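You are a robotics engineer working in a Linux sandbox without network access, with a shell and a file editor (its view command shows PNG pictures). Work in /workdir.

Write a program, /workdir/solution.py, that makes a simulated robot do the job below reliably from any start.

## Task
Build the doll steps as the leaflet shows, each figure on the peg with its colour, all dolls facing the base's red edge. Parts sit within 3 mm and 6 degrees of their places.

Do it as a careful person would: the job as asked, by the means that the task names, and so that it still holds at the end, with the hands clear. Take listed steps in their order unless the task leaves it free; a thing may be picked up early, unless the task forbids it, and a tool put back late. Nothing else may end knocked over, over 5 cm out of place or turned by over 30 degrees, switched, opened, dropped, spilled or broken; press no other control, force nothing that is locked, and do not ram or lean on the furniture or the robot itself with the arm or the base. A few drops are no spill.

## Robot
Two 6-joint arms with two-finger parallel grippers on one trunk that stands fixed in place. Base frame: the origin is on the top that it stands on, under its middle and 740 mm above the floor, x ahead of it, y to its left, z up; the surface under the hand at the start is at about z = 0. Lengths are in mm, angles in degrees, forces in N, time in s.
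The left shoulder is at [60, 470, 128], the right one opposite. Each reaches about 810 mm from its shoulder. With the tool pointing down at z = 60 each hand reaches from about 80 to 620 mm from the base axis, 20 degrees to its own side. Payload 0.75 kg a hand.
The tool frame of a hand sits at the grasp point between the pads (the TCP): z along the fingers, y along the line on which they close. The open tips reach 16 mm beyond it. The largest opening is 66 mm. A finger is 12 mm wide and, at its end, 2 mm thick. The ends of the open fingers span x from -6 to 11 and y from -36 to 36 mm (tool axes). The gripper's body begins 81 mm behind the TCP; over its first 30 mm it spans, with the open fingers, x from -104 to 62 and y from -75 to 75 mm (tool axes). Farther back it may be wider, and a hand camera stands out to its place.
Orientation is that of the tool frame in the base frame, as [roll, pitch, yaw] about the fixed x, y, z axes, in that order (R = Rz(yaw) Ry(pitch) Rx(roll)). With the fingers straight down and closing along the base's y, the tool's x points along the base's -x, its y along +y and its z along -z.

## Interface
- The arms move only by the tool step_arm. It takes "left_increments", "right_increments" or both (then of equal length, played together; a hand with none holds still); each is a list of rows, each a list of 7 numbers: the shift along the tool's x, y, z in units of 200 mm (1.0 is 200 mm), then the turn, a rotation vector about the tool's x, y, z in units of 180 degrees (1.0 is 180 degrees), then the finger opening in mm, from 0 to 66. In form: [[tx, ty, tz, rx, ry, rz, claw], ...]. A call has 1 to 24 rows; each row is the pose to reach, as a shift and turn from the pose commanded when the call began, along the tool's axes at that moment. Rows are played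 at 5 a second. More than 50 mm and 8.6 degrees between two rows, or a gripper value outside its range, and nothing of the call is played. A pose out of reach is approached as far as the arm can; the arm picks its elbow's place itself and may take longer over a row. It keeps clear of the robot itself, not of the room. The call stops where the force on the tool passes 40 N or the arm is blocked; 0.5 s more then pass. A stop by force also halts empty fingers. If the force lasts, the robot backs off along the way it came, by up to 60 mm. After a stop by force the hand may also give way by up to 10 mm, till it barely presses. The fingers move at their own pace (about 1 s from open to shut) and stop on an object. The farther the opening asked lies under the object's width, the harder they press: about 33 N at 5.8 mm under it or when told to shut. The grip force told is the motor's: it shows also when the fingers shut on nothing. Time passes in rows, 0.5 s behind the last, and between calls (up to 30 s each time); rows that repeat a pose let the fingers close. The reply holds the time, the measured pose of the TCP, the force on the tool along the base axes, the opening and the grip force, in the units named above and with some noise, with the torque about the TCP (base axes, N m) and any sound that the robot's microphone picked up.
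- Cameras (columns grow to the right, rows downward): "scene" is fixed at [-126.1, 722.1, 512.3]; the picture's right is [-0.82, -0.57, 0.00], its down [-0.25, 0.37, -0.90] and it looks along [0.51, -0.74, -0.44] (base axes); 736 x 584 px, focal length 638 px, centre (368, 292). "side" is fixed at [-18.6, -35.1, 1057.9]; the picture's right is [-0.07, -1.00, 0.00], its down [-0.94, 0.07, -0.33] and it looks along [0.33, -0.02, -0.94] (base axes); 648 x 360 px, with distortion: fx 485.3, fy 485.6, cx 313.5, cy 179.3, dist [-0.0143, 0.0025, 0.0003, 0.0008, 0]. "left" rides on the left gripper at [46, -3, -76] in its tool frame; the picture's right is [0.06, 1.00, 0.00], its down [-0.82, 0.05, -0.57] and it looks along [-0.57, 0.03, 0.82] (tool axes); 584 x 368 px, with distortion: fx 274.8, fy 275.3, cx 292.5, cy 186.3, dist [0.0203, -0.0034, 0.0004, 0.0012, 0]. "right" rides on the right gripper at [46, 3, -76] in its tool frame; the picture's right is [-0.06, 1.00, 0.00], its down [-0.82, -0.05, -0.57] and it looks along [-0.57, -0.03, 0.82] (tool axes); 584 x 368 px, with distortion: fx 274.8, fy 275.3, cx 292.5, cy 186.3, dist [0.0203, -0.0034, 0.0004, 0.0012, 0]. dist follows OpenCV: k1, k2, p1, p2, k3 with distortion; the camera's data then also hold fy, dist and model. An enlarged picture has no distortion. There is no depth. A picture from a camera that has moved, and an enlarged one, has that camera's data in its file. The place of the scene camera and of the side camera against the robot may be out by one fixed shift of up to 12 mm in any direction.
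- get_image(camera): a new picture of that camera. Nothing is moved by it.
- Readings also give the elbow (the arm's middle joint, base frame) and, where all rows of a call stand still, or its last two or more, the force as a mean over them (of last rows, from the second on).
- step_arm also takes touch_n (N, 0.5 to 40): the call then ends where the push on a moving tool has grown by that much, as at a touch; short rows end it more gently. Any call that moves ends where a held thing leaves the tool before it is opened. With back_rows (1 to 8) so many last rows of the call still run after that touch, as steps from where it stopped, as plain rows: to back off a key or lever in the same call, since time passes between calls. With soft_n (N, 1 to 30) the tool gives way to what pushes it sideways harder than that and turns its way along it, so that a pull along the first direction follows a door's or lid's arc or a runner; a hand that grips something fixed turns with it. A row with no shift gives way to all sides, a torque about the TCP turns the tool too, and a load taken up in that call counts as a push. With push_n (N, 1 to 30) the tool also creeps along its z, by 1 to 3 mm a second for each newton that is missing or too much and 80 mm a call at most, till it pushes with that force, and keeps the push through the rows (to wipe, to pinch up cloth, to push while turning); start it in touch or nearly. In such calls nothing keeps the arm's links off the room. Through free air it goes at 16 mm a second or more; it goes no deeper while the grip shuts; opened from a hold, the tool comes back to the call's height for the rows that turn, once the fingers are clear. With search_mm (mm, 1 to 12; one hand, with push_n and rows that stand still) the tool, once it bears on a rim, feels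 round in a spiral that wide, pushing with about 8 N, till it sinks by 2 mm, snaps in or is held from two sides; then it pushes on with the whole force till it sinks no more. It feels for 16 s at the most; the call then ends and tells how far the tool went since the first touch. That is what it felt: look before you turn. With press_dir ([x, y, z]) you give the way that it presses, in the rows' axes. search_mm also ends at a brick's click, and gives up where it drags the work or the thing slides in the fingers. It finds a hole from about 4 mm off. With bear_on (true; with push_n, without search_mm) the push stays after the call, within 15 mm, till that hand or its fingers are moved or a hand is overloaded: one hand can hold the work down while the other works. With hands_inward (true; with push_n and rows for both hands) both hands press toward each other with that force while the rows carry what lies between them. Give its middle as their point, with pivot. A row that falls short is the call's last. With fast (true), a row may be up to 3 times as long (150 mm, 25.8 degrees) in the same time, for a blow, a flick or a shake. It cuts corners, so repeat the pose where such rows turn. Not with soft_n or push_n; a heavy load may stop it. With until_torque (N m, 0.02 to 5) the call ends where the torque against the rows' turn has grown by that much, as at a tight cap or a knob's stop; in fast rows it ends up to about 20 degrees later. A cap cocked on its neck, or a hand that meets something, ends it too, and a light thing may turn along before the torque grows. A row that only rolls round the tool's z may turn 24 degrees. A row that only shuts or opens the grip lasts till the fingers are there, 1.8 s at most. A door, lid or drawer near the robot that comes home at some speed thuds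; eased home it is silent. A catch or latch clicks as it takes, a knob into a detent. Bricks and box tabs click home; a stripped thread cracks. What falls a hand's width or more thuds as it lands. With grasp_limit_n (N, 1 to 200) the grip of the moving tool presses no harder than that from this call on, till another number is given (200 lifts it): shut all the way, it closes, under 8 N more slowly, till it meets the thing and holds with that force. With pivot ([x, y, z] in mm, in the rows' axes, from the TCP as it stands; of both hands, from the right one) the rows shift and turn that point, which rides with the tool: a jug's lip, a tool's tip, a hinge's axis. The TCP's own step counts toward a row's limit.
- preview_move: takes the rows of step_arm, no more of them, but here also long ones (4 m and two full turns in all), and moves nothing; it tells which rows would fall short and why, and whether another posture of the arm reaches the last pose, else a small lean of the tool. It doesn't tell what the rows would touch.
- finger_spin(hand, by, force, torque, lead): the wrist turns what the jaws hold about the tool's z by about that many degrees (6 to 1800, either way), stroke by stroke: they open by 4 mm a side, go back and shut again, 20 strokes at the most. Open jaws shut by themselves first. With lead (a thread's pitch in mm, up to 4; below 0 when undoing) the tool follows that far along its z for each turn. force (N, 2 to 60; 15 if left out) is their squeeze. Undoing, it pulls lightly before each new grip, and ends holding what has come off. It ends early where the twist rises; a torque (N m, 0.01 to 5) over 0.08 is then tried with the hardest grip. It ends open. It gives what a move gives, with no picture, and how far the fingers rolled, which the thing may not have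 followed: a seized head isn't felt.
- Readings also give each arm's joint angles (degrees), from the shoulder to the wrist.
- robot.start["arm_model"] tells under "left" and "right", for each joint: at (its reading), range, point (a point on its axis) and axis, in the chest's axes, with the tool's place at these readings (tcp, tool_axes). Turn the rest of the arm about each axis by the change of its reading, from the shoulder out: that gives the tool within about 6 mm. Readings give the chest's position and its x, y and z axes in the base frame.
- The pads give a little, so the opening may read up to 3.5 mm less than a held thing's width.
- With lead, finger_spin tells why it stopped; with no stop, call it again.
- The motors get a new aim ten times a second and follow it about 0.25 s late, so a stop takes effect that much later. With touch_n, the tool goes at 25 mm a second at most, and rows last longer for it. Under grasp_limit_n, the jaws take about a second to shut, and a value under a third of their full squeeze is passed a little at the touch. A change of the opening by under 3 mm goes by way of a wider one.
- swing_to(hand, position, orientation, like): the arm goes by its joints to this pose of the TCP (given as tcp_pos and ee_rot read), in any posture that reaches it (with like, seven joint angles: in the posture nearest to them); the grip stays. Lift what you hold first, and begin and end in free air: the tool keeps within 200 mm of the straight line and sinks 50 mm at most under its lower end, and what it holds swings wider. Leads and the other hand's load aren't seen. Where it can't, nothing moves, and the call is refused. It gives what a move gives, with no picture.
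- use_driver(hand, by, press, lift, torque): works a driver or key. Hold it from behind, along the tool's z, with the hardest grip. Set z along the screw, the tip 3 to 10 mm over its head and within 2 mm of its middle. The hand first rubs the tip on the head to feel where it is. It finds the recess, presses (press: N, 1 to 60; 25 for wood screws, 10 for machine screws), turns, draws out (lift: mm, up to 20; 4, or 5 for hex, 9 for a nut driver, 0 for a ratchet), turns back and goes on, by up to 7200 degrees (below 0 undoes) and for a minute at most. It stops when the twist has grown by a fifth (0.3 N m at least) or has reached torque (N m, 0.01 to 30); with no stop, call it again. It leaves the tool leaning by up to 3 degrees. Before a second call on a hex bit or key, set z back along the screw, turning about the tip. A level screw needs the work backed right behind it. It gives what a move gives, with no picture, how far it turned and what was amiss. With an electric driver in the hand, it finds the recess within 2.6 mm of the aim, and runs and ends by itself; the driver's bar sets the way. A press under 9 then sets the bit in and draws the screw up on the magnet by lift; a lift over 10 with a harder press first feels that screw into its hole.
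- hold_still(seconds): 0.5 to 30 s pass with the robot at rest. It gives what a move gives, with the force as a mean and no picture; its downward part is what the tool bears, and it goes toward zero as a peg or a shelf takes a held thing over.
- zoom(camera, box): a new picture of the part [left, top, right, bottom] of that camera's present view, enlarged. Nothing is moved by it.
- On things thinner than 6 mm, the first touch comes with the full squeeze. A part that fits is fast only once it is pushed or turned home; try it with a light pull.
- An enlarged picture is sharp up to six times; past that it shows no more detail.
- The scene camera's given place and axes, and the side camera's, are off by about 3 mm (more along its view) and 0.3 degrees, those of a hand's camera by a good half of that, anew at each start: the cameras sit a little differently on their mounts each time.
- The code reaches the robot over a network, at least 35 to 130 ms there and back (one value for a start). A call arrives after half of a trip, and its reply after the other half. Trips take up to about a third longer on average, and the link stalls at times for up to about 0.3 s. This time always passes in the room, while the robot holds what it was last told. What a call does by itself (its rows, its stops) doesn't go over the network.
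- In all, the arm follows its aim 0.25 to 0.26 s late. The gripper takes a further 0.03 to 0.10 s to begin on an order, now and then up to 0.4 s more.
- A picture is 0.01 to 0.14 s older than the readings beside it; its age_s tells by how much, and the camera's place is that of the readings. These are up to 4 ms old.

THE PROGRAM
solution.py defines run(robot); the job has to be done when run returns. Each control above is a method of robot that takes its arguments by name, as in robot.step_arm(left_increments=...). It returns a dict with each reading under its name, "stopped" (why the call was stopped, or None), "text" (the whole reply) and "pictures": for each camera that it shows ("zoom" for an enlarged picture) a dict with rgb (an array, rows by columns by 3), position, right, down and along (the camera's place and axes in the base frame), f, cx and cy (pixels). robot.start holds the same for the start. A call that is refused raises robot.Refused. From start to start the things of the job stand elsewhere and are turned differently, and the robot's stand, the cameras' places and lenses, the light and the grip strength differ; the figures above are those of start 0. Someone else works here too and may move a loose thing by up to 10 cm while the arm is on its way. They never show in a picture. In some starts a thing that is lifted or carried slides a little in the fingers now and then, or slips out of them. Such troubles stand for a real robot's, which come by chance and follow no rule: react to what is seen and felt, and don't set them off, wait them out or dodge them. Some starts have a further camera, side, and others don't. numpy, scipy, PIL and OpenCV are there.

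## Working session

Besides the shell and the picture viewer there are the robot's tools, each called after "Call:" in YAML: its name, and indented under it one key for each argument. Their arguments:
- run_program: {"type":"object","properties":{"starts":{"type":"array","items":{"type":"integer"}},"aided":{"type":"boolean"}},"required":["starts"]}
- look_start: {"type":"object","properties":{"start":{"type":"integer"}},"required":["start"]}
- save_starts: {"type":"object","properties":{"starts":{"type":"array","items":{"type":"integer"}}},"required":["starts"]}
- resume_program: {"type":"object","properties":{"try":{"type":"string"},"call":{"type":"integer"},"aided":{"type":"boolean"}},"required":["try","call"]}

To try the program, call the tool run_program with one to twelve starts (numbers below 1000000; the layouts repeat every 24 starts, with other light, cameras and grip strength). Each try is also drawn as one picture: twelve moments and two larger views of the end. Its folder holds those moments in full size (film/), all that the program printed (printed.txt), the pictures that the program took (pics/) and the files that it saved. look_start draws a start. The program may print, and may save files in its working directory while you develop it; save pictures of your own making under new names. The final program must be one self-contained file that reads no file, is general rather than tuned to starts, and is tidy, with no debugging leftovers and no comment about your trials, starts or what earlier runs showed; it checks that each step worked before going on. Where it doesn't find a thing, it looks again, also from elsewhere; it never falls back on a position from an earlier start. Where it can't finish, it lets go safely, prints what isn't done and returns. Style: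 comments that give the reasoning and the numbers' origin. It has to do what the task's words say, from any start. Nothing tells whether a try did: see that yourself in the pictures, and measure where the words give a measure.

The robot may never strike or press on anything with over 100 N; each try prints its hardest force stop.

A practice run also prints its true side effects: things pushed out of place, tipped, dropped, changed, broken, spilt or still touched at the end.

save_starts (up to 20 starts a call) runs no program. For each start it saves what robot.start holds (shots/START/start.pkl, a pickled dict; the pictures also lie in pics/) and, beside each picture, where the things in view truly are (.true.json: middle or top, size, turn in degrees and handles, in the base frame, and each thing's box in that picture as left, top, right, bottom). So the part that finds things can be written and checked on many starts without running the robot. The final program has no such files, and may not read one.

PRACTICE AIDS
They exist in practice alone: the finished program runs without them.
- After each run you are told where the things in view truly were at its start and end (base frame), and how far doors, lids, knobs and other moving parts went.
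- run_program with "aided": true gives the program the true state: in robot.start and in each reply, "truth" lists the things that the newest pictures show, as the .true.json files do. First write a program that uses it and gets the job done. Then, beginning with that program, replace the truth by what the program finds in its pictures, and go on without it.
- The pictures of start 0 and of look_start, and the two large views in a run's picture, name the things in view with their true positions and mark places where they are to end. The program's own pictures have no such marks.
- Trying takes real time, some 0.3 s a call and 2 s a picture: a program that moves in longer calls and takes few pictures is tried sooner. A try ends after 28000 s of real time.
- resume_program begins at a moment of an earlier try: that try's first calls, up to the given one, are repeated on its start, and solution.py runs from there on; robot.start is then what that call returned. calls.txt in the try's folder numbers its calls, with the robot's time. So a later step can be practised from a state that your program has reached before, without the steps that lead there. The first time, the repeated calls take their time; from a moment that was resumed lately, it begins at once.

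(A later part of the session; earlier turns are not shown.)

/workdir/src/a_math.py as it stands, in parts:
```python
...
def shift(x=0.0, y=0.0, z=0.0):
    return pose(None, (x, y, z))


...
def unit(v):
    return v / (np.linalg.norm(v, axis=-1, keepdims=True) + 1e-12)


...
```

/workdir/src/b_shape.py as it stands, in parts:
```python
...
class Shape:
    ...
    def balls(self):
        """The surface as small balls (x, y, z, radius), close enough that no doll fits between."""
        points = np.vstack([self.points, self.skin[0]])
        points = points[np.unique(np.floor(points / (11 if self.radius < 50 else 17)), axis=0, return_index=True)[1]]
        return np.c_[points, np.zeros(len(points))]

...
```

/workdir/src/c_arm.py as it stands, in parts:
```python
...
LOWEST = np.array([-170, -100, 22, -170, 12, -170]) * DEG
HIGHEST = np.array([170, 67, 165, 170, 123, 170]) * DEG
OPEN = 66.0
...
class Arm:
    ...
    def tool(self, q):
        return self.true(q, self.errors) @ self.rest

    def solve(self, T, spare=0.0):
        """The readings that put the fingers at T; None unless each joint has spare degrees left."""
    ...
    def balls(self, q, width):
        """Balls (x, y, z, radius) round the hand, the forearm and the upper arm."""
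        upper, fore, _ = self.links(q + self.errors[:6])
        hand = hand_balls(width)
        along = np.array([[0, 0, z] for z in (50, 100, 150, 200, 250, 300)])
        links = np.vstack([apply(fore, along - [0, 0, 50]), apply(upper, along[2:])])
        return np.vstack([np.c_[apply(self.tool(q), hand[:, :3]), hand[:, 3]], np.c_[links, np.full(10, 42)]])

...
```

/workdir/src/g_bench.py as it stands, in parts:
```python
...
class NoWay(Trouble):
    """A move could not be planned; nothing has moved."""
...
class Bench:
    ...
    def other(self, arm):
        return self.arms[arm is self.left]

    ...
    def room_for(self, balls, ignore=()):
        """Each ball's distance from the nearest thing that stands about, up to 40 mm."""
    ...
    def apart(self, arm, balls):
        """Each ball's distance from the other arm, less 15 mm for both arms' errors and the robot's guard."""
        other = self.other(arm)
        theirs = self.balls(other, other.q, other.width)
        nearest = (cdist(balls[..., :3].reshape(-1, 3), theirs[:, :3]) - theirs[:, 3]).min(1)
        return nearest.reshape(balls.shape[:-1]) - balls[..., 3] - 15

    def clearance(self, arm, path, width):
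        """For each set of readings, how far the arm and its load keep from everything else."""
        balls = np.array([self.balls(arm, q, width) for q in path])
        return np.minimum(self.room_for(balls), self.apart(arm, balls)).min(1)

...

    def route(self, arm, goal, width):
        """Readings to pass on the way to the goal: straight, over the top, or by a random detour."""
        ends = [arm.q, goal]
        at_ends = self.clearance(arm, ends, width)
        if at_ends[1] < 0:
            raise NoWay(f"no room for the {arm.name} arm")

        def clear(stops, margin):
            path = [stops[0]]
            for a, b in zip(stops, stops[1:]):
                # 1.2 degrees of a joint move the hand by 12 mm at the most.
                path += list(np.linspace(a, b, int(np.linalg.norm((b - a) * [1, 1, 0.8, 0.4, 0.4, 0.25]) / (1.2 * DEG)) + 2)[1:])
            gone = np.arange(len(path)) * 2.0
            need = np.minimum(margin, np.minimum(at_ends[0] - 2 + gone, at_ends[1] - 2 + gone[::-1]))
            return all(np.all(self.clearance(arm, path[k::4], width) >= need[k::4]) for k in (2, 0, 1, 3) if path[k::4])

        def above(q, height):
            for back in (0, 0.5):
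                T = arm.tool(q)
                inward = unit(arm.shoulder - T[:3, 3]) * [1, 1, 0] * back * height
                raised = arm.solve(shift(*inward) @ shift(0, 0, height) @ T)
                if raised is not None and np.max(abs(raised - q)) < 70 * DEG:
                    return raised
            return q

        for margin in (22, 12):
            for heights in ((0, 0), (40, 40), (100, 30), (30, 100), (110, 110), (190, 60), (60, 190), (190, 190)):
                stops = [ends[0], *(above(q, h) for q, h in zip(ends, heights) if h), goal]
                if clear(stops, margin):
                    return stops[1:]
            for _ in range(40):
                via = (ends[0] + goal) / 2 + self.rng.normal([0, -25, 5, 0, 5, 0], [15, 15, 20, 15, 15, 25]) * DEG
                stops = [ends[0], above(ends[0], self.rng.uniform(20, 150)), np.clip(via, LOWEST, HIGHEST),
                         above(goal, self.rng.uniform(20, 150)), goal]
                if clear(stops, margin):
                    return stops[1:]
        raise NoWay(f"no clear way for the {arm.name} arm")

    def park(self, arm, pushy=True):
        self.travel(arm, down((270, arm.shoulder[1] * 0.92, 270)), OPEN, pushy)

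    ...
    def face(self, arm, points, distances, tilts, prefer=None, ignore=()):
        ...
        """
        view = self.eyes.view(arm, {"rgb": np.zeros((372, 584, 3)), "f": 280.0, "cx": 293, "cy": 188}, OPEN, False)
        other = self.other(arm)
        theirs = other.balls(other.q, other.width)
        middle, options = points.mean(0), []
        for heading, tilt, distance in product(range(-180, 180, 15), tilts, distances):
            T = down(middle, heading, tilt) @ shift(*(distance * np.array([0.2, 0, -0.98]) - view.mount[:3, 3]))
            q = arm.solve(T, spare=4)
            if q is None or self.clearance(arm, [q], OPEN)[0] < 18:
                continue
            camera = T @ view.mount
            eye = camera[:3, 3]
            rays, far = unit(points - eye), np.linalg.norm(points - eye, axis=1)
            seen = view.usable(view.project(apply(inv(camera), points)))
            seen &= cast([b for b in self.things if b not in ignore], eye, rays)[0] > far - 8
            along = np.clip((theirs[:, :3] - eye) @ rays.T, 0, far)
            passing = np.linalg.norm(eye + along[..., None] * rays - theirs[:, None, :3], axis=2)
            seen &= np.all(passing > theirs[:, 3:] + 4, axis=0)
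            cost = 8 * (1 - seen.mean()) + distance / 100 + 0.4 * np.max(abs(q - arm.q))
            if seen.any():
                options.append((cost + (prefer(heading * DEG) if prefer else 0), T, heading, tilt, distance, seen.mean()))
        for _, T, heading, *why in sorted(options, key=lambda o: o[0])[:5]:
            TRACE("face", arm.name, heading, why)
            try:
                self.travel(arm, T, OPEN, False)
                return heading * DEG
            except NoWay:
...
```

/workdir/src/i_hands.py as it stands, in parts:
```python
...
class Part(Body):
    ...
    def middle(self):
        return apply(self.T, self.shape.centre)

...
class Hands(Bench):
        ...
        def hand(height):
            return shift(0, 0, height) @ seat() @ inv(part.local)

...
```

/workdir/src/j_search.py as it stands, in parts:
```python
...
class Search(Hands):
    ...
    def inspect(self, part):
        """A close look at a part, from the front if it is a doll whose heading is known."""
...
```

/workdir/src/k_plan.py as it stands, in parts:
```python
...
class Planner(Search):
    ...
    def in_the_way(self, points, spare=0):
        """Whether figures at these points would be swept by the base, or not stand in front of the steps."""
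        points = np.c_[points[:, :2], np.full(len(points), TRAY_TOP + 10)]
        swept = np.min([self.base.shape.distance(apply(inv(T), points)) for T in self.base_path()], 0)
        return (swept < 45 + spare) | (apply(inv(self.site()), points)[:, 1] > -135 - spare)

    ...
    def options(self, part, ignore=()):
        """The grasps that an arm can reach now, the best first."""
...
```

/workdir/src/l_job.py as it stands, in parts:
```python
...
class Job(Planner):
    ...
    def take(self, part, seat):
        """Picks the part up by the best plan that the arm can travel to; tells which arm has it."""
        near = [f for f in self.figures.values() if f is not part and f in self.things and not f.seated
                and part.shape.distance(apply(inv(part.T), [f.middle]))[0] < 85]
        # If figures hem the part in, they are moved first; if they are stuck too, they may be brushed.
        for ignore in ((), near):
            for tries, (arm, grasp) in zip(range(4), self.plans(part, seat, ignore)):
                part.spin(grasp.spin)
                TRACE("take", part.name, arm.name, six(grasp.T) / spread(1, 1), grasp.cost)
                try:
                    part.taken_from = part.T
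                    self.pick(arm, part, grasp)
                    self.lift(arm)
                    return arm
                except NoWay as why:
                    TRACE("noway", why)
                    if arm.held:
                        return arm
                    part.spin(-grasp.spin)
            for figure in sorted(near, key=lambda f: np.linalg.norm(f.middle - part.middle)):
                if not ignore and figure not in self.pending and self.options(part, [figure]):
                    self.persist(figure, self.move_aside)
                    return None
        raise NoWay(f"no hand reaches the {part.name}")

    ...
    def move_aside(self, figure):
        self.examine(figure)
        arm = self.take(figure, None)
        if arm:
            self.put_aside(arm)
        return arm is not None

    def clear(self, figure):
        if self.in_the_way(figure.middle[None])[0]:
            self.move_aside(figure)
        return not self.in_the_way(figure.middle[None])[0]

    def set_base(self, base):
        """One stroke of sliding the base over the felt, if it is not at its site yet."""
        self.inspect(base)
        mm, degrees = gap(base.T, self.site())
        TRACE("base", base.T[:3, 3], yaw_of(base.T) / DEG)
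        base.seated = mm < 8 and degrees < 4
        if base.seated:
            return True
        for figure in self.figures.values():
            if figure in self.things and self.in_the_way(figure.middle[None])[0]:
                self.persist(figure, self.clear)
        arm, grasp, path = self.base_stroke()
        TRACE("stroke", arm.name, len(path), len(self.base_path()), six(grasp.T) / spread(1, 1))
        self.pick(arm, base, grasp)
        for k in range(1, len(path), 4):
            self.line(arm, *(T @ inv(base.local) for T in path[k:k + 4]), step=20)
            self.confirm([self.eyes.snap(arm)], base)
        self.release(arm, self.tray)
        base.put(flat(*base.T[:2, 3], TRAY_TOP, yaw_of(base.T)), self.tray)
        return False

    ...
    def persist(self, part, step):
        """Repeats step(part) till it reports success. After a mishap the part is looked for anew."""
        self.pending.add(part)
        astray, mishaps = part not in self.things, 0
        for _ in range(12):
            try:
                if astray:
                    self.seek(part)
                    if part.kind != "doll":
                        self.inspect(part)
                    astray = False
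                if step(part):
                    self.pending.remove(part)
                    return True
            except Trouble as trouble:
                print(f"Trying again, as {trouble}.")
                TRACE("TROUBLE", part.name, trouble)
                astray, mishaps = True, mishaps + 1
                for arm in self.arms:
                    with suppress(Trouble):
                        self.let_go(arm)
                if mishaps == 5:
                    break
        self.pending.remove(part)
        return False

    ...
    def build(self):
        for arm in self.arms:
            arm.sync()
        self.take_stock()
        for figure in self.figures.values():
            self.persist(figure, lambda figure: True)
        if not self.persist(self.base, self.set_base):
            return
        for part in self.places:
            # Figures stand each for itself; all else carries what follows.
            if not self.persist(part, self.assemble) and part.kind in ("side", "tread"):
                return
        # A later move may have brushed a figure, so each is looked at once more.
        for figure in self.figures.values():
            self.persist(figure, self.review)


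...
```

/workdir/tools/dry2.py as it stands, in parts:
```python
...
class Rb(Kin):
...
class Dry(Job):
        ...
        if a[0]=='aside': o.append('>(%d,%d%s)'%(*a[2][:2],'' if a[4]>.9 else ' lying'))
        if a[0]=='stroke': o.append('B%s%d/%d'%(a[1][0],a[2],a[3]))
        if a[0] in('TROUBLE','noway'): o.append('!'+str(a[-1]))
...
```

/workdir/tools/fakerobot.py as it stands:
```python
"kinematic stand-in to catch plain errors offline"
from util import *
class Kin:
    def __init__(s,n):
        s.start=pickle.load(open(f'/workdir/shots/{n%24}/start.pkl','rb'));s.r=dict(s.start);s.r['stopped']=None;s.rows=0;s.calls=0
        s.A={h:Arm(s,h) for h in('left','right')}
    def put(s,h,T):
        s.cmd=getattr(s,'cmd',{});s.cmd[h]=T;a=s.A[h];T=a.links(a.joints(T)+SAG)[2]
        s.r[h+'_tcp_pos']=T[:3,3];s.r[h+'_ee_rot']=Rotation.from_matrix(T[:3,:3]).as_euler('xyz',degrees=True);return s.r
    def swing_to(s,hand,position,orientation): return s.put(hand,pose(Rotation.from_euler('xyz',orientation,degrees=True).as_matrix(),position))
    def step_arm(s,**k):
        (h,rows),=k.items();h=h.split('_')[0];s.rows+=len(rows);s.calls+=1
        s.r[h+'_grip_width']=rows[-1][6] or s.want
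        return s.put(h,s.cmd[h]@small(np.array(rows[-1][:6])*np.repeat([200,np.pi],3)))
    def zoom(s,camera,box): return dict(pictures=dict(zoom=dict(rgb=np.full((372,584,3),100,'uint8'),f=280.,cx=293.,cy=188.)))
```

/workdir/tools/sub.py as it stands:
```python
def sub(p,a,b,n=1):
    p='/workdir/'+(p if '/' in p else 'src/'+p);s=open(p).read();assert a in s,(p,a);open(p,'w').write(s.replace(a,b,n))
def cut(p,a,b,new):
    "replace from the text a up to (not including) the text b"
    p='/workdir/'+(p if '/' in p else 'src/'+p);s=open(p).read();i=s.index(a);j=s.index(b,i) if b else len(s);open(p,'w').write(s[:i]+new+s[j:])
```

```bash
sleep 5; pgrep -af dry2; cat /tmp/a.txt /tmp/b.txt | sed 's/fir0.0 sec0.0 greL0.5 yelL0.0 redL0.0 arcL0.0/STD/' | grep -v ^Trying | cut -c1-700
```

```text
The first side goes in with one camera on it.
0 39s rows 2820 missing [] ora2.0>(385,-520) yel0.0>(355,-325) Br16/16 STD bla0.0 pot3.6>(298,-182 lying) pot1.7>(280,-205) pot0.0 red0.2 ora0.0 gre0.7>(235,-190) gre0.0 pur0.0 whi0.0 pin0.0 blu0.0 yel0.0
1 31s rows 2596 missing [] yel1.1>(385,-520) whi0.0>(430,-415) red1.2>(220,-235) bla0.0>(295,-235) Br16/16 STD bla0.0 pot0.0 red0.0 ora0.7>(235,-190) ora0.0 gre0.0 pur0.0 whi0.0 pin0.0 blu0.0 yel0.0
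2 39s rows 2819 missing [] blu3.3>(385,-415) yel0.0>(385,-520) whi1.8>(295,-235) Br16/16 STD bla0.5>(310,-325) bla0.8 pot0.8 red1.1 ora0.0 gre0.0 pur0.0 whi0.0 pin2.1>(261,-176 lying) pin-0.3>(235,-190) pin0.0 blu0.0 yel0.0
The first side goes in with one camera on it.
The second side goes in with one camera on it.
3 33s rows 2543 missing [] pur0.0>(355,-325) ora0.5>(355,-520) bla1.8>(310,-400) Br16/16 STD bla0.0 pot0.0 red0.0 ora0.0 gre0.0 pur0.0 whi0.0 pin0.0 blu-0.3>(340,-295) blu0.0 yel0.0
The first side goes in with one camera on it.
The second side goes in with one camera on it.
4 201s rows 3037 missing [] blu2.5>(235,-190) ora1.1 !no clear way for the right arm ora3.1>(414,-410 lying)>(414,-524 lying)>(332,-246 lying)>(412,-425 lying)>(407,-396 lying)>(408,-538 lying)>(412,-509 lying)>(444,-475 lying)>(339,-260 lying)>(320,-237 lying)>(384,-459 lying)>(403,-437 lying)>(395,-387 lying)>(395,-547 lying)>(403,-496 lying)>(136,-146 lying)>(440,-490 lying)>(440,-460 lying)>(337,-275 lying)>(305,-235 lying) yel0.0>(385,-415) whi1.1>(408,-538 lying)>(412,-509 lying)>(395,-547 lying)>(403,-496 lying)>(454,-506 lying)>(456,-476 lying)>(150,-153 lying)>(121,-146 lying)>(364,-506 lying)>(366,-477 lying)>(443,-516 lying)>(446,-465 lying)>(158,-166 lying)>(108,-154 lying)>(352,
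5 35s rows 2384 missing [] pur1.5>(265,-220) Bl42/42 STD bla0.0 pot0.0 red0.2 ora0.0 gre0.0 pur0.0 whi0.0 pin0.0 blu0.0 yel0.0
6 40s rows 2717 missing [] yel0.5>(385,-520) red0.0>(340,-325) !no hand reaches the black doll !no hand reaches the black doll !no hand reaches the black doll !no hand reaches the black doll !no hand reaches the black doll Br28/28 STD bla1.0>(220,-160) bla0.0 pot0.0 red0.0 ora0.0 gre0.0 pur0.0 whi0.0 pin0.0 blu0.0 yel0.0
7 36s rows 2529 missing [] pur0.8>(265,-220) whi0.2>(325,-325) Br15/15 STD bla0.0 pot0.0 red1.7>(415,-520) red0.0 ora0.0 gre0.5 pur0.0 whi0.0 pin1.1 blu0.0 yel0.0
8 54s rows 3005 missing [] !no hand reaches the purple doll !no hand reaches the purple doll !no hand reaches the purple doll !no hand reaches the purple doll !no hand reaches the purple doll ora0.5>(385,-520) yel2.0>(385,-430) gre2.1>(276,-192 lying) Br16/16 STD bla0.0 pot0.0 red0.0 ora0.0 gre-0.3>(385,-520) gre0.0 pur-0.3>(385,-520)>(385,-520) pur0.0 whi0.0 pin0.2 blu0.7>(235,-190) blu0.0 yel0.0
9 31s rows 2453 missing [] ora1.2>(385,-520) bla0.0>(355,-325) Br25/25 STD bla0.0 pot0.0 red0.0 ora0.0 gre0.0 pur0.2 whi0.0 pin0.0 blu0.0 yel-0.3>(235,-190) yel0.0
12 33s rows 2931 missing [] blu1.2>(400,-520) yel0.8>(265,-235) red0.2>(385,-340) bla1.2>(130,-205) Br29/29 STD bla0.0 pot0.0 red0.0 ora0.2 gre0.0 pur3.4>(412,-425 lying) pur-0.3>(385,-415) pur0.0 whi0.0 pin0.2 blu0.0 yel0.0
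13 27s rows 2659 missing [] yel1.8>(265,-265) pot0.0>(400,-460) red0.0>(130,-175) Br29/29 STD bla0.2 pot0.0 red0.0 ora0.0 gre0.2 pur0.2 whi0.0 pin0.0 blu-0.3>(385,-415) blu0.0 yel0.0
14 27s rows 2529 missing [] pur0.8 !no clear way for the right arm pur1.0>(370,-355) red0.8>(385,-520) Br15/15 STD bla0.2 pot0.8 red0.0 ora0.0 gre0.0 pur0.0 whi0.0 pin0.2 blu0.0 yel0.2>(235,-190) yel0.0
15 28s rows 2523 missing [] blu3.2>(265,-220) ora1.5>(355,-310) whi1.2>(160,-235) red0.2>(310,-520) Br15/15 STD bla0.0 pot0.0 red0.0 ora0.0 gre0.0 pur0.0 whi0.0 pin0.0 blu0.0 yel0.7>(235,-190) yel0.0
16 38s rows 3048 missing [] pur0.0>(385,-520) ora1.5>(385,-400) whi1.2>(130,-85) Br17/17 STD bla0.0 gre1.0>(310,-235) pot2.8>(275,-161 lying) pot1.7>(475,-415) pot0.0 red0.0 ora0.0 gre0.0 pur0.0 whi0.0 pin0.7>(385,-415) pin0.0 blu0.0 yel0.0
17 28s rows 2679 missing [] yel2.2>(280,-220) pot0.0>(385,-520) whi0.8>(130,-100) Br16/16 STD bla0.0 pot0.0 red0.5>(340,-295) red0.8 ora0.0 gre0.0 pur0.0 whi0.0 pin0.0 blu-0.3>(340,-295) blu0.0 yel0.0
18 32s rows 2759 missing [] blu0.0>(385,-415) pur0.0>(385,-520) pot0.0>(430,-340) Br34/34 STD bla0.0 pot0.0 red0.2 ora0.0 gre0.5 pur0.0 whi0.0 pin0.0 blu0.0 yel3.6>(250,-164 lying) yel1.7>(235,-190) yel0.0
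19 26s rows 2352 missing [] pin0.0>(385,-520) pot0.0>(355,-310) Br9/9 STD bla0.0 pot0.0 red0.0 ora0.0 gre0.0 pur0.0 whi0.0 pin0.0 blu0.0 yel0.0
20 33s rows 2713 missing [] ora1.7>(385,-520) whi0.0>(130,-145) Bl40/40 STD bla0.8>(235,-190) bla0.0 pot0.0 red1.8>(235,-190) red0.0 ora0.0 gre0.2 pur0.0 whi0.0 pin0.0 blu0.0 yel0.2>(235,-190) yel0.0
21 39s rows 2637 missing [] blu0.2>(385,-520) red2.7>(220,-190) Bl38/38 STD bla0.0 pot0.0 red0.0 ora-0.3>(340,-295) ora0.0 gre1.7 pur0.0 whi-0.8>(340,-295) whi0.0 pin0.0 blu0.0 yel0.0
22 40s rows 2662 missing [] pur0.2>(370,-355) yel2.8>(385,-520) Br16/16 STD bla0.0 pot-0.3>(235,-190) pot0.0 red0.0 ora0.0 gre0.5 pur0.0 whi0.0 pin0.0 blu0.0 yel0.0
23 44s rows 2719 missing [] pur2.2>(385,-520) ora0.0>(265,-220) whi4.6>(382,-360 lying) red0.0>(310,-295) Br35/35 STD bla0.0 pot0.0 red0.0 ora0.0 gre0.0 pur0.0 whi1.7>(235,-190) whi0.0 pin0.2 blu0.0 yel0.0
```

```bash
cd /workdir/tools; pkill -f dry2; cat > d2.py <<'E'
from dry2 import *
n=int(sys.argv[1]);rb=Rb(n);j=Dry(rb);j.n=n;cnt=[0]
F=Dry.route
def route(s,arm,goal,w):
    try: return F(s,arm,goal,w)
    except NoWay as e:
        print(arm.name,e,'from',arm.hand.T[:3,3].round(),(arm.q/DEG).round(),'to',arm.tool(goal)[:3,3].round(),(goal/DEG).round(),s.clearance(arm,[arm.q,goal],w),'other',s.other(arm).hand.T[:3,3].round())
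        for q in(arm.q,goal):
            b=s.balls(arm,q,w);r=s.room_for(b);print('   ',r.argmin(),b[r.argmin()].round(),r.min().round(),s.apart(arm,b).min().round())
        cnt[0]+=1
        if cnt[0]>int(sys.argv[2]): sys.exit()
        raise
Dry.route=route
j.build()
E
python3 d2.py 4 4; timeout 30 python3 d2.py 3 2
```

```text
right no clear way for the right arm from [492. -94. 103.] [ 49.  52.  34. -25.  95.  92.] to [ 235. -190.   98.] [  52.   14.  100.   10.   89. -158.] [18.84 30.  ] other [270. 432. 270.]
    28 [ 476. -105.  131.   10.] 19.0 364.0
    118 [ 247. -192.   48.    0.] 30.0 453.0
right no clear way for the right arm from [154.  98.  69.] [ 67.  45.  61.  47.  74. -98.] to [124. 102.  72.] [  84.   44.   53.   -2.   76. -166.] [32.77  3.75] other [270. 432. 270.]
    19 [167. 131.  53.   2.] 33.0 265.0
    49 [ 88.   1. 182.  29.] 4.0 264.0
right no clear way for the right arm from [154.  98.  69.] [ 67.  45.  61.  47.  74. -98.] to [124. 102.  72.] [  84.   44.   53.   -2.   76. -166.] [32.77  3.75] other [270. 432. 270.]
    19 [167. 131.  53.   2.] 33.0 265.0
    49 [ 88.   1. 182.  29.] 4.0 264.0
right no clear way for the right arm from [126. 108.  58.] [84. 46. 51. -2. 75. 14.] to [ 382. -415.   54.] [ 10.  -1. 127.   0.  46.  -0.] [10.86 26.31] other [270. 432. 270.]
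    57 [107. -17. 269.  42.] 11.0 205.0
    104 [ 414. -399.   37.    0.] 26.0 715.0
right no clear way for the right arm from [126. 108.  58.] [84. 46. 51. -2. 75. 14.] to [ 382. -415.   54.] [ 10.  -1. 127.   0.  46.  -0.] [10.86 26.31] other [270. 432. 270.]
    57 [107. -17. 269.  42.] 11.0 205.0
    104 [ 414. -399.   37.    0.] 26.0 715.0
left no clear way for the left arm from [270. 432. 270.] [-10. -27. 108.  -0.  99. -10.] to [160.  95.  97.] [-100.    7.  132.   84.   57. -133.] [40.   25.18] other [231.  69. 118.]
    0 [272. 467. 255.   2.] 40.0 224.0
    40 [ 52.  87. 123.  17.] 30.0 25.0
left no clear way for the left arm from [270. 432. 270.] [-10. -27. 108.  -0.  99. -10.] to [172. 110.  97.] [ -93.   -1.  144.  106.   43. -139.] [40.   28.96] other [231.  69. 118.]
    0 [272. 467. 255.   2.] 40.0 224.0
    0 [207. 125.  92.   2.] 40.0 29.0
left no clear way for the left arm from [270. 432. 270.] [-10. -27. 108.  -0.  99. -10.] to [157. 126. 130.] [-93. -13. 138.  69.  38. -99.] [40.  34.1] other [231.  69. 118.]
    0 [272. 467. 255.   2.] 40.0 224.0
    0 [190. 142. 122.   2.] 40.0 34.0
```

```bash
cd /workdir/tools; python3 - <<'E'
from sub import *
cut('g_bench.py',"    def route(","    def park(",'''    def route(self, arm, goal, width):
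        """Readings to pass on the way to the goal: straight, over the top, or by a random detour."""
        ends = np.array([arm.q, goal])
        at_ends = self.clearance(arm, ends, width)
        if at_ends[1] < 0:
            raise NoWay(f"no room for the {arm.name} arm")

        def steps(change):
            """A change of the joints, in steps that move the hand by 12 mm at the most."""
            return np.linalg.norm(change * [1, 1, 0.8, 0.4, 0.4, 0.25], axis=-1) / (1.2 * DEG)

        def clear(stops, margin):
            path = np.vstack([np.linspace(a, b, int(steps(b - a)) + 2)[1:] for a, b in zip(stops, stops[1:])])
            # Near an end that is itself tight, less room will do.
            need = np.minimum(margin, np.min(at_ends - 2 + margin / 12 * steps(path[:, None] - ends), 1))
            return all(np.all(self.clearance(arm, path[k::6], width) >= need[k::6])
                       for k in (3, 0, 5, 1, 4, 2) if k < len(path))

        def above(q, height):
            for back in (0, 0.5, 1):
                T = arm.tool(q)
                inward = unit(arm.shoulder - T[:3, 3]) * [1, 1, 0] * back * height
                raised = arm.solve(shift(*inward) @ shift(0, 0, height) @ T)
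                if raised is not None and np.max(abs(raised - q)) < 70 * DEG:
                    return raised
            return q

        def detour(margin):
            """Grows a tree of free moves from each end, mostly upward, till the two can be joined."""
            trees = [[q] for q in ends[:1]], [[q] for q in ends[1:]]
            for k in range(160):
                aim = ends[0] + self.rng.uniform() * (goal - ends[0])
                aim = np.clip(aim + self.rng.normal([0, -20, 5, 0, 0, 0], [20, 20, 25, 30, 25, 50]) * DEG, LOWEST, HIGHEST)
                way = min(trees[k % 2], key=lambda w: steps(w[-1] - aim))
                way = [*way, way[-1] + (aim - way[-1]) * min(1, self.rng.uniform(5, 25) / steps(aim - way[-1]))]
                if clear(way[-2:], margin):
                    trees[k % 2].append(way)
                    back = min(trees[1 - k % 2], key=lambda w: steps(w[-1] - way[-1]))
                    if clear([way[-1], back[-1]], margin):
                        return (way + back[::-1])[::-1 if k % 2 else 1]
            return None

        for margin in (22, 11):
            for heights in ((0, 0), (40, 40), (100, 30), (30, 100), (110, 110), (190, 60), (60, 190), (190, 190)):
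                stops = [ends[0], *(above(q, h) for q, h in zip(ends, heights) if h), goal]
                if clear(stops, margin):
                    return stops[1:]
            stops = detour(margin)
            if stops:
                for k in range(len(stops) - 2, 0, -1):
                    if clear([stops[k - 1], stops[k + 1]], margin):
                        del stops[k]
                TRACE("detour", arm.name, margin, len(stops))
                return stops[1:]
        raise NoWay(f"no clear way for the {arm.name} arm")

''')
sub('g_bench.py',"trees = [[q] for q in ends[:1]], [[q] for q in ends[1:]]","trees = [[ends[0]]], [[goal]]")
sub('g_bench.py',"""            if q is None or self.clearance(arm, [q], OPEN)[0] < 18:
                continue
""","""            room = -1 if q is None else self.clearance(arm, [q], OPEN)[0]
            if room < 18:
                continue
""")
sub('g_bench.py',"distance / 100 + 0.4 * np.max(abs(q - arm.q))","distance / 100 + 0.4 * np.max(abs(q - arm.q)) + max(30 - room, 0) / 20")
sub('c_arm.py',"np.full(10, 42)","np.full(10, 37)")
sub('l_job.py',"""                if mishaps == 5:
                    break
""","""                # What was out of reach twice will be so a third time.
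                blocked += isinstance(trouble, NoWay)
                if mishaps == 5 or blocked == 2:
                    break
""")
sub('l_job.py',"astray, mishaps = part not in self.things, 0","astray, mishaps, blocked = part not in self.things, 0, 0")
sub('l_job.py',"""        for figure in self.figures.values():
            if figure in self.things and self.in_the_way(figure.middle[None])[0]:
                self.persist(figure, self.clear)
        arm, grasp""","""        arm, grasp""")
cut('l_job.py',"    def clear(self","    def set_base",'''    def clear(self, figure):
        """Tells whether the figure is out of the way; if not, it is carried toward the right arm."""
        if not self.in_the_way(figure.middle[None])[0]:
            return True
        self.move_aside(figure)
        return False

''')
cut('l_job.py',"        for figure in self.figures.values():\n            self.persist(figure, lambda","        # A later move",'''        self.clear_figures()
        if not self.persist(self.base, self.set_base):
            return
        for part in self.places:
            # With the sides out of their rack, the figures that stood behind them can be reached.
            if part is self.treads[0]:
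                self.clear_figures()
            # Figures stand each for itself; all else carries what follows.
            if not self.persist(part, self.assemble) and part.kind in ("side", "tread"):
                return
''')
sub('l_job.py',"    def set_base(self",'''    def clear_figures(self):
        """The nearest first, as they may bar the way to the others; then those that could not be had."""
        figures = sorted(self.figures.values(), key=lambda f: np.linalg.norm(f.middle - self.right.shoulder))
        for figure in [f for f in figures if not self.persist(f, self.clear)]:
            if figure in self.things and self.options(figure):
                self.persist(figure, self.clear)

    def set_base(self''')
sub('l_job.py',"        self.inspect(base)\n        mm, degrees","        self.inspect(base)\n        mm, degrees")
E
sed -i "s/if a\[0\]=='stroke'/if a[0]=='detour': o.append('~%d'%a[2])\n        if a[0]=='stroke'/" dry2.py
(timeout 550 python3 dry2.py 4 8 10 >/tmp/a.txt 2>&1 & timeout 550 python3 dry2.py 3 6 11 0 > /tmp/b.txt 2>&1; wait); cat /tmp/a.txt /tmp/b.txt | sed 's/fir0.0 sec0.0 greL0.5 yelL0.0 redL0.0 arcL0.0/STD/' | grep -v ^Trying | cut -c1-700
```

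```text
4 39s rows 2887 missing [] yel0.0 ~22>(235,-190) ~22 whi1.1>(412,-425 lying) ~22 blu2.5 ~22>(385,-520) ~22 ora1.1 ~22>(339,-260 lying) ~22 red0.8>(130,-175) Br16/16 fir0.0 ~22 sec0.0 greL0.5 ~11 ~22 yelL0.0 redL0.0 arcL0.0 bla1.1 pot0.0 red1.1 ora-0.3>(310,-250) ora0.0 gre0.0 pur0.0 ~22 whi1.4>(340,-295) whi0.0 pin0.0 blu0.0 ~22 yel0.0 ~22
8 41s rows 2830 missing [] gre2.1>(408,-538 lying) ora0.2>(385,-430) yel2.0>(250,-205) pur0.2>(475,-475) ~22 Br16/16 fir0.0 ~22 sec0.0 ~22 greL0.5 ~22 yelL0.0 redL0.0 arcL0.0 bla0.0 pot0.0 red0.0 ora0.0 gre0.2>(385,-520) gre0.0 pur0.0 ~22 whi0.0 ~22 pin0.2 blu0.7>(340,-295) blu0.0 ~22 yel0.0 ~22
10 33s rows 2653 missing [] blu0.0>(235,-190) pur0.2>(385,-520) gre0.0>(130,-145) whi1.7 ~22>(445,-460) ~22 red0.5>(250,-280) !no hand reaches the orange doll !no hand reaches the orange doll Br13/13 fir0.0 ~22 sec0.0 ~22 ora0.7>(325,-460) greL0.5 ~22 yelL0.0 redL0.0 arcL0.0 bla0.0 pot0.0 red0.0 ora0.0 gre0.0 pur0.0 ~22 whi0.0 ~22 pin0.0 blu0.0 ~22 yel0.0 ~22
3 30s rows 2538 missing [] pur0.0>(355,-325) ora0.5>(355,-520) bla1.8>(310,-400) Br16/16 fir0.0 ~22 sec0.0 ~22 greL0.5 ~22 yelL0.0 redL0.0 arcL0.0 bla0.0 pot0.0 red0.0 ora0.0 gre0.0 pur0.0 whi0.0 pin0.0 blu-0.3>(340,-295) blu0.0 ~22 yel0.0 ~22
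6 32s rows 2581 missing [] yel0.5 ~22>(385,-520) !no hand reaches the black doll !no hand reaches the black doll red0.0>(340,-325) Br28/28 fir0.0 ~22 sec0.0 ~22 bla1.0 ~22>(220,-160) greL0.5 ~22 ~22 yelL0.0 redL0.0 arcL0.0 bla0.0 pot0.0 red0.0 ora0.0 ~11 ~22 gre0.0 ~22 ~22 pur0.0 whi0.0 pin0.0 blu0.0 ~22 yel0.0 ~22
11 29s rows 2435 missing [] pur0.0>(385,-520) ora0.0>(400,-430) yel3.5>(130,-130) Br16/16 fir0.0 ~22 sec0.0 greL0.5 ~22 yelL0.0 redL0.0 arcL0.0 bla0.0>(355,-325) bla0.8 pot0.0 ~22 red0.8 ora0.0 gre0.0 pur0.0 ~22 whi0.0 pin0.5 ~22 blu0.0 ~22 yel0.0 ~22
0 37s rows 2807 missing [] yel0.0>(385,-520) ora2.0>(355,-325) Br16/16 fir0.0 ~22 sec0.0 ~22 greL0.5 ~22 yelL0.0 redL0.0 arcL0.0 bla0.0 pot3.6>(298,-182 lying) pot1.7>(280,-205) pot0.0 red0.2 ora0.0 gre0.7>(235,-190) gre0.0 pur0.0 ~22 whi0.0 pin0.0 blu0.0 ~22 yel0.0 ~22
```

```bash
cd /workdir; ls; ls src tools; wc -l src/*.py; cat solution.py
```

```text
pics
runs
shots
solution.py
src
src_old
start0
tools
view
src:
__pycache__
a_math.py
b_shape.py
c_arm.py
d_sight.py
e_parts.py
f_eyes.py
f_find.py
g_bench.py
i_hands.py
j_search.py
k_plan.py
l_job.py

tools:
__pycache__
ba.py
bp.py
cal.py
cal2.py
cf.py
col2.py
col3.py
colours.py
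cover.py
d1.py
d2.py
dev.py
dry.py
dry2.py
ex.py
ex1.py
ex2.py
fa0.py
fa1.py
fa2.py
fa3.py
fakerobot.py
feas.py
kin.py
leaf.py
leaf2.py
lie.py
mont.py
ortho.py
p2.sh
p24.sh
pmodel.py
replay.py
show.py
sub.py
sv.py
sv2.py
sv3.py
t1.py
t2.py
t3.py
t4.py
tf.py
truths.py
truths2.py
ts.py
ts2.py
ts3.py
ts4.py
ts5.py
ts6.py
util.py
xp.py
    98 src/a_math.py
   193 src/b_shape.py
   178 src/c_arm.py
   215 src/d_sight.py
   111 src/e_parts.py
   105 src/f_eyes.py
   203 src/f_find.py
   256 src/g_bench.py
   189 src/i_hands.py
   191 src/j_search.py
   160 src/k_plan.py
   240 src/l_job.py
  2139 total
import sys
sys.path.insert(0,'/workdir/tools')
from ex1 import *
```

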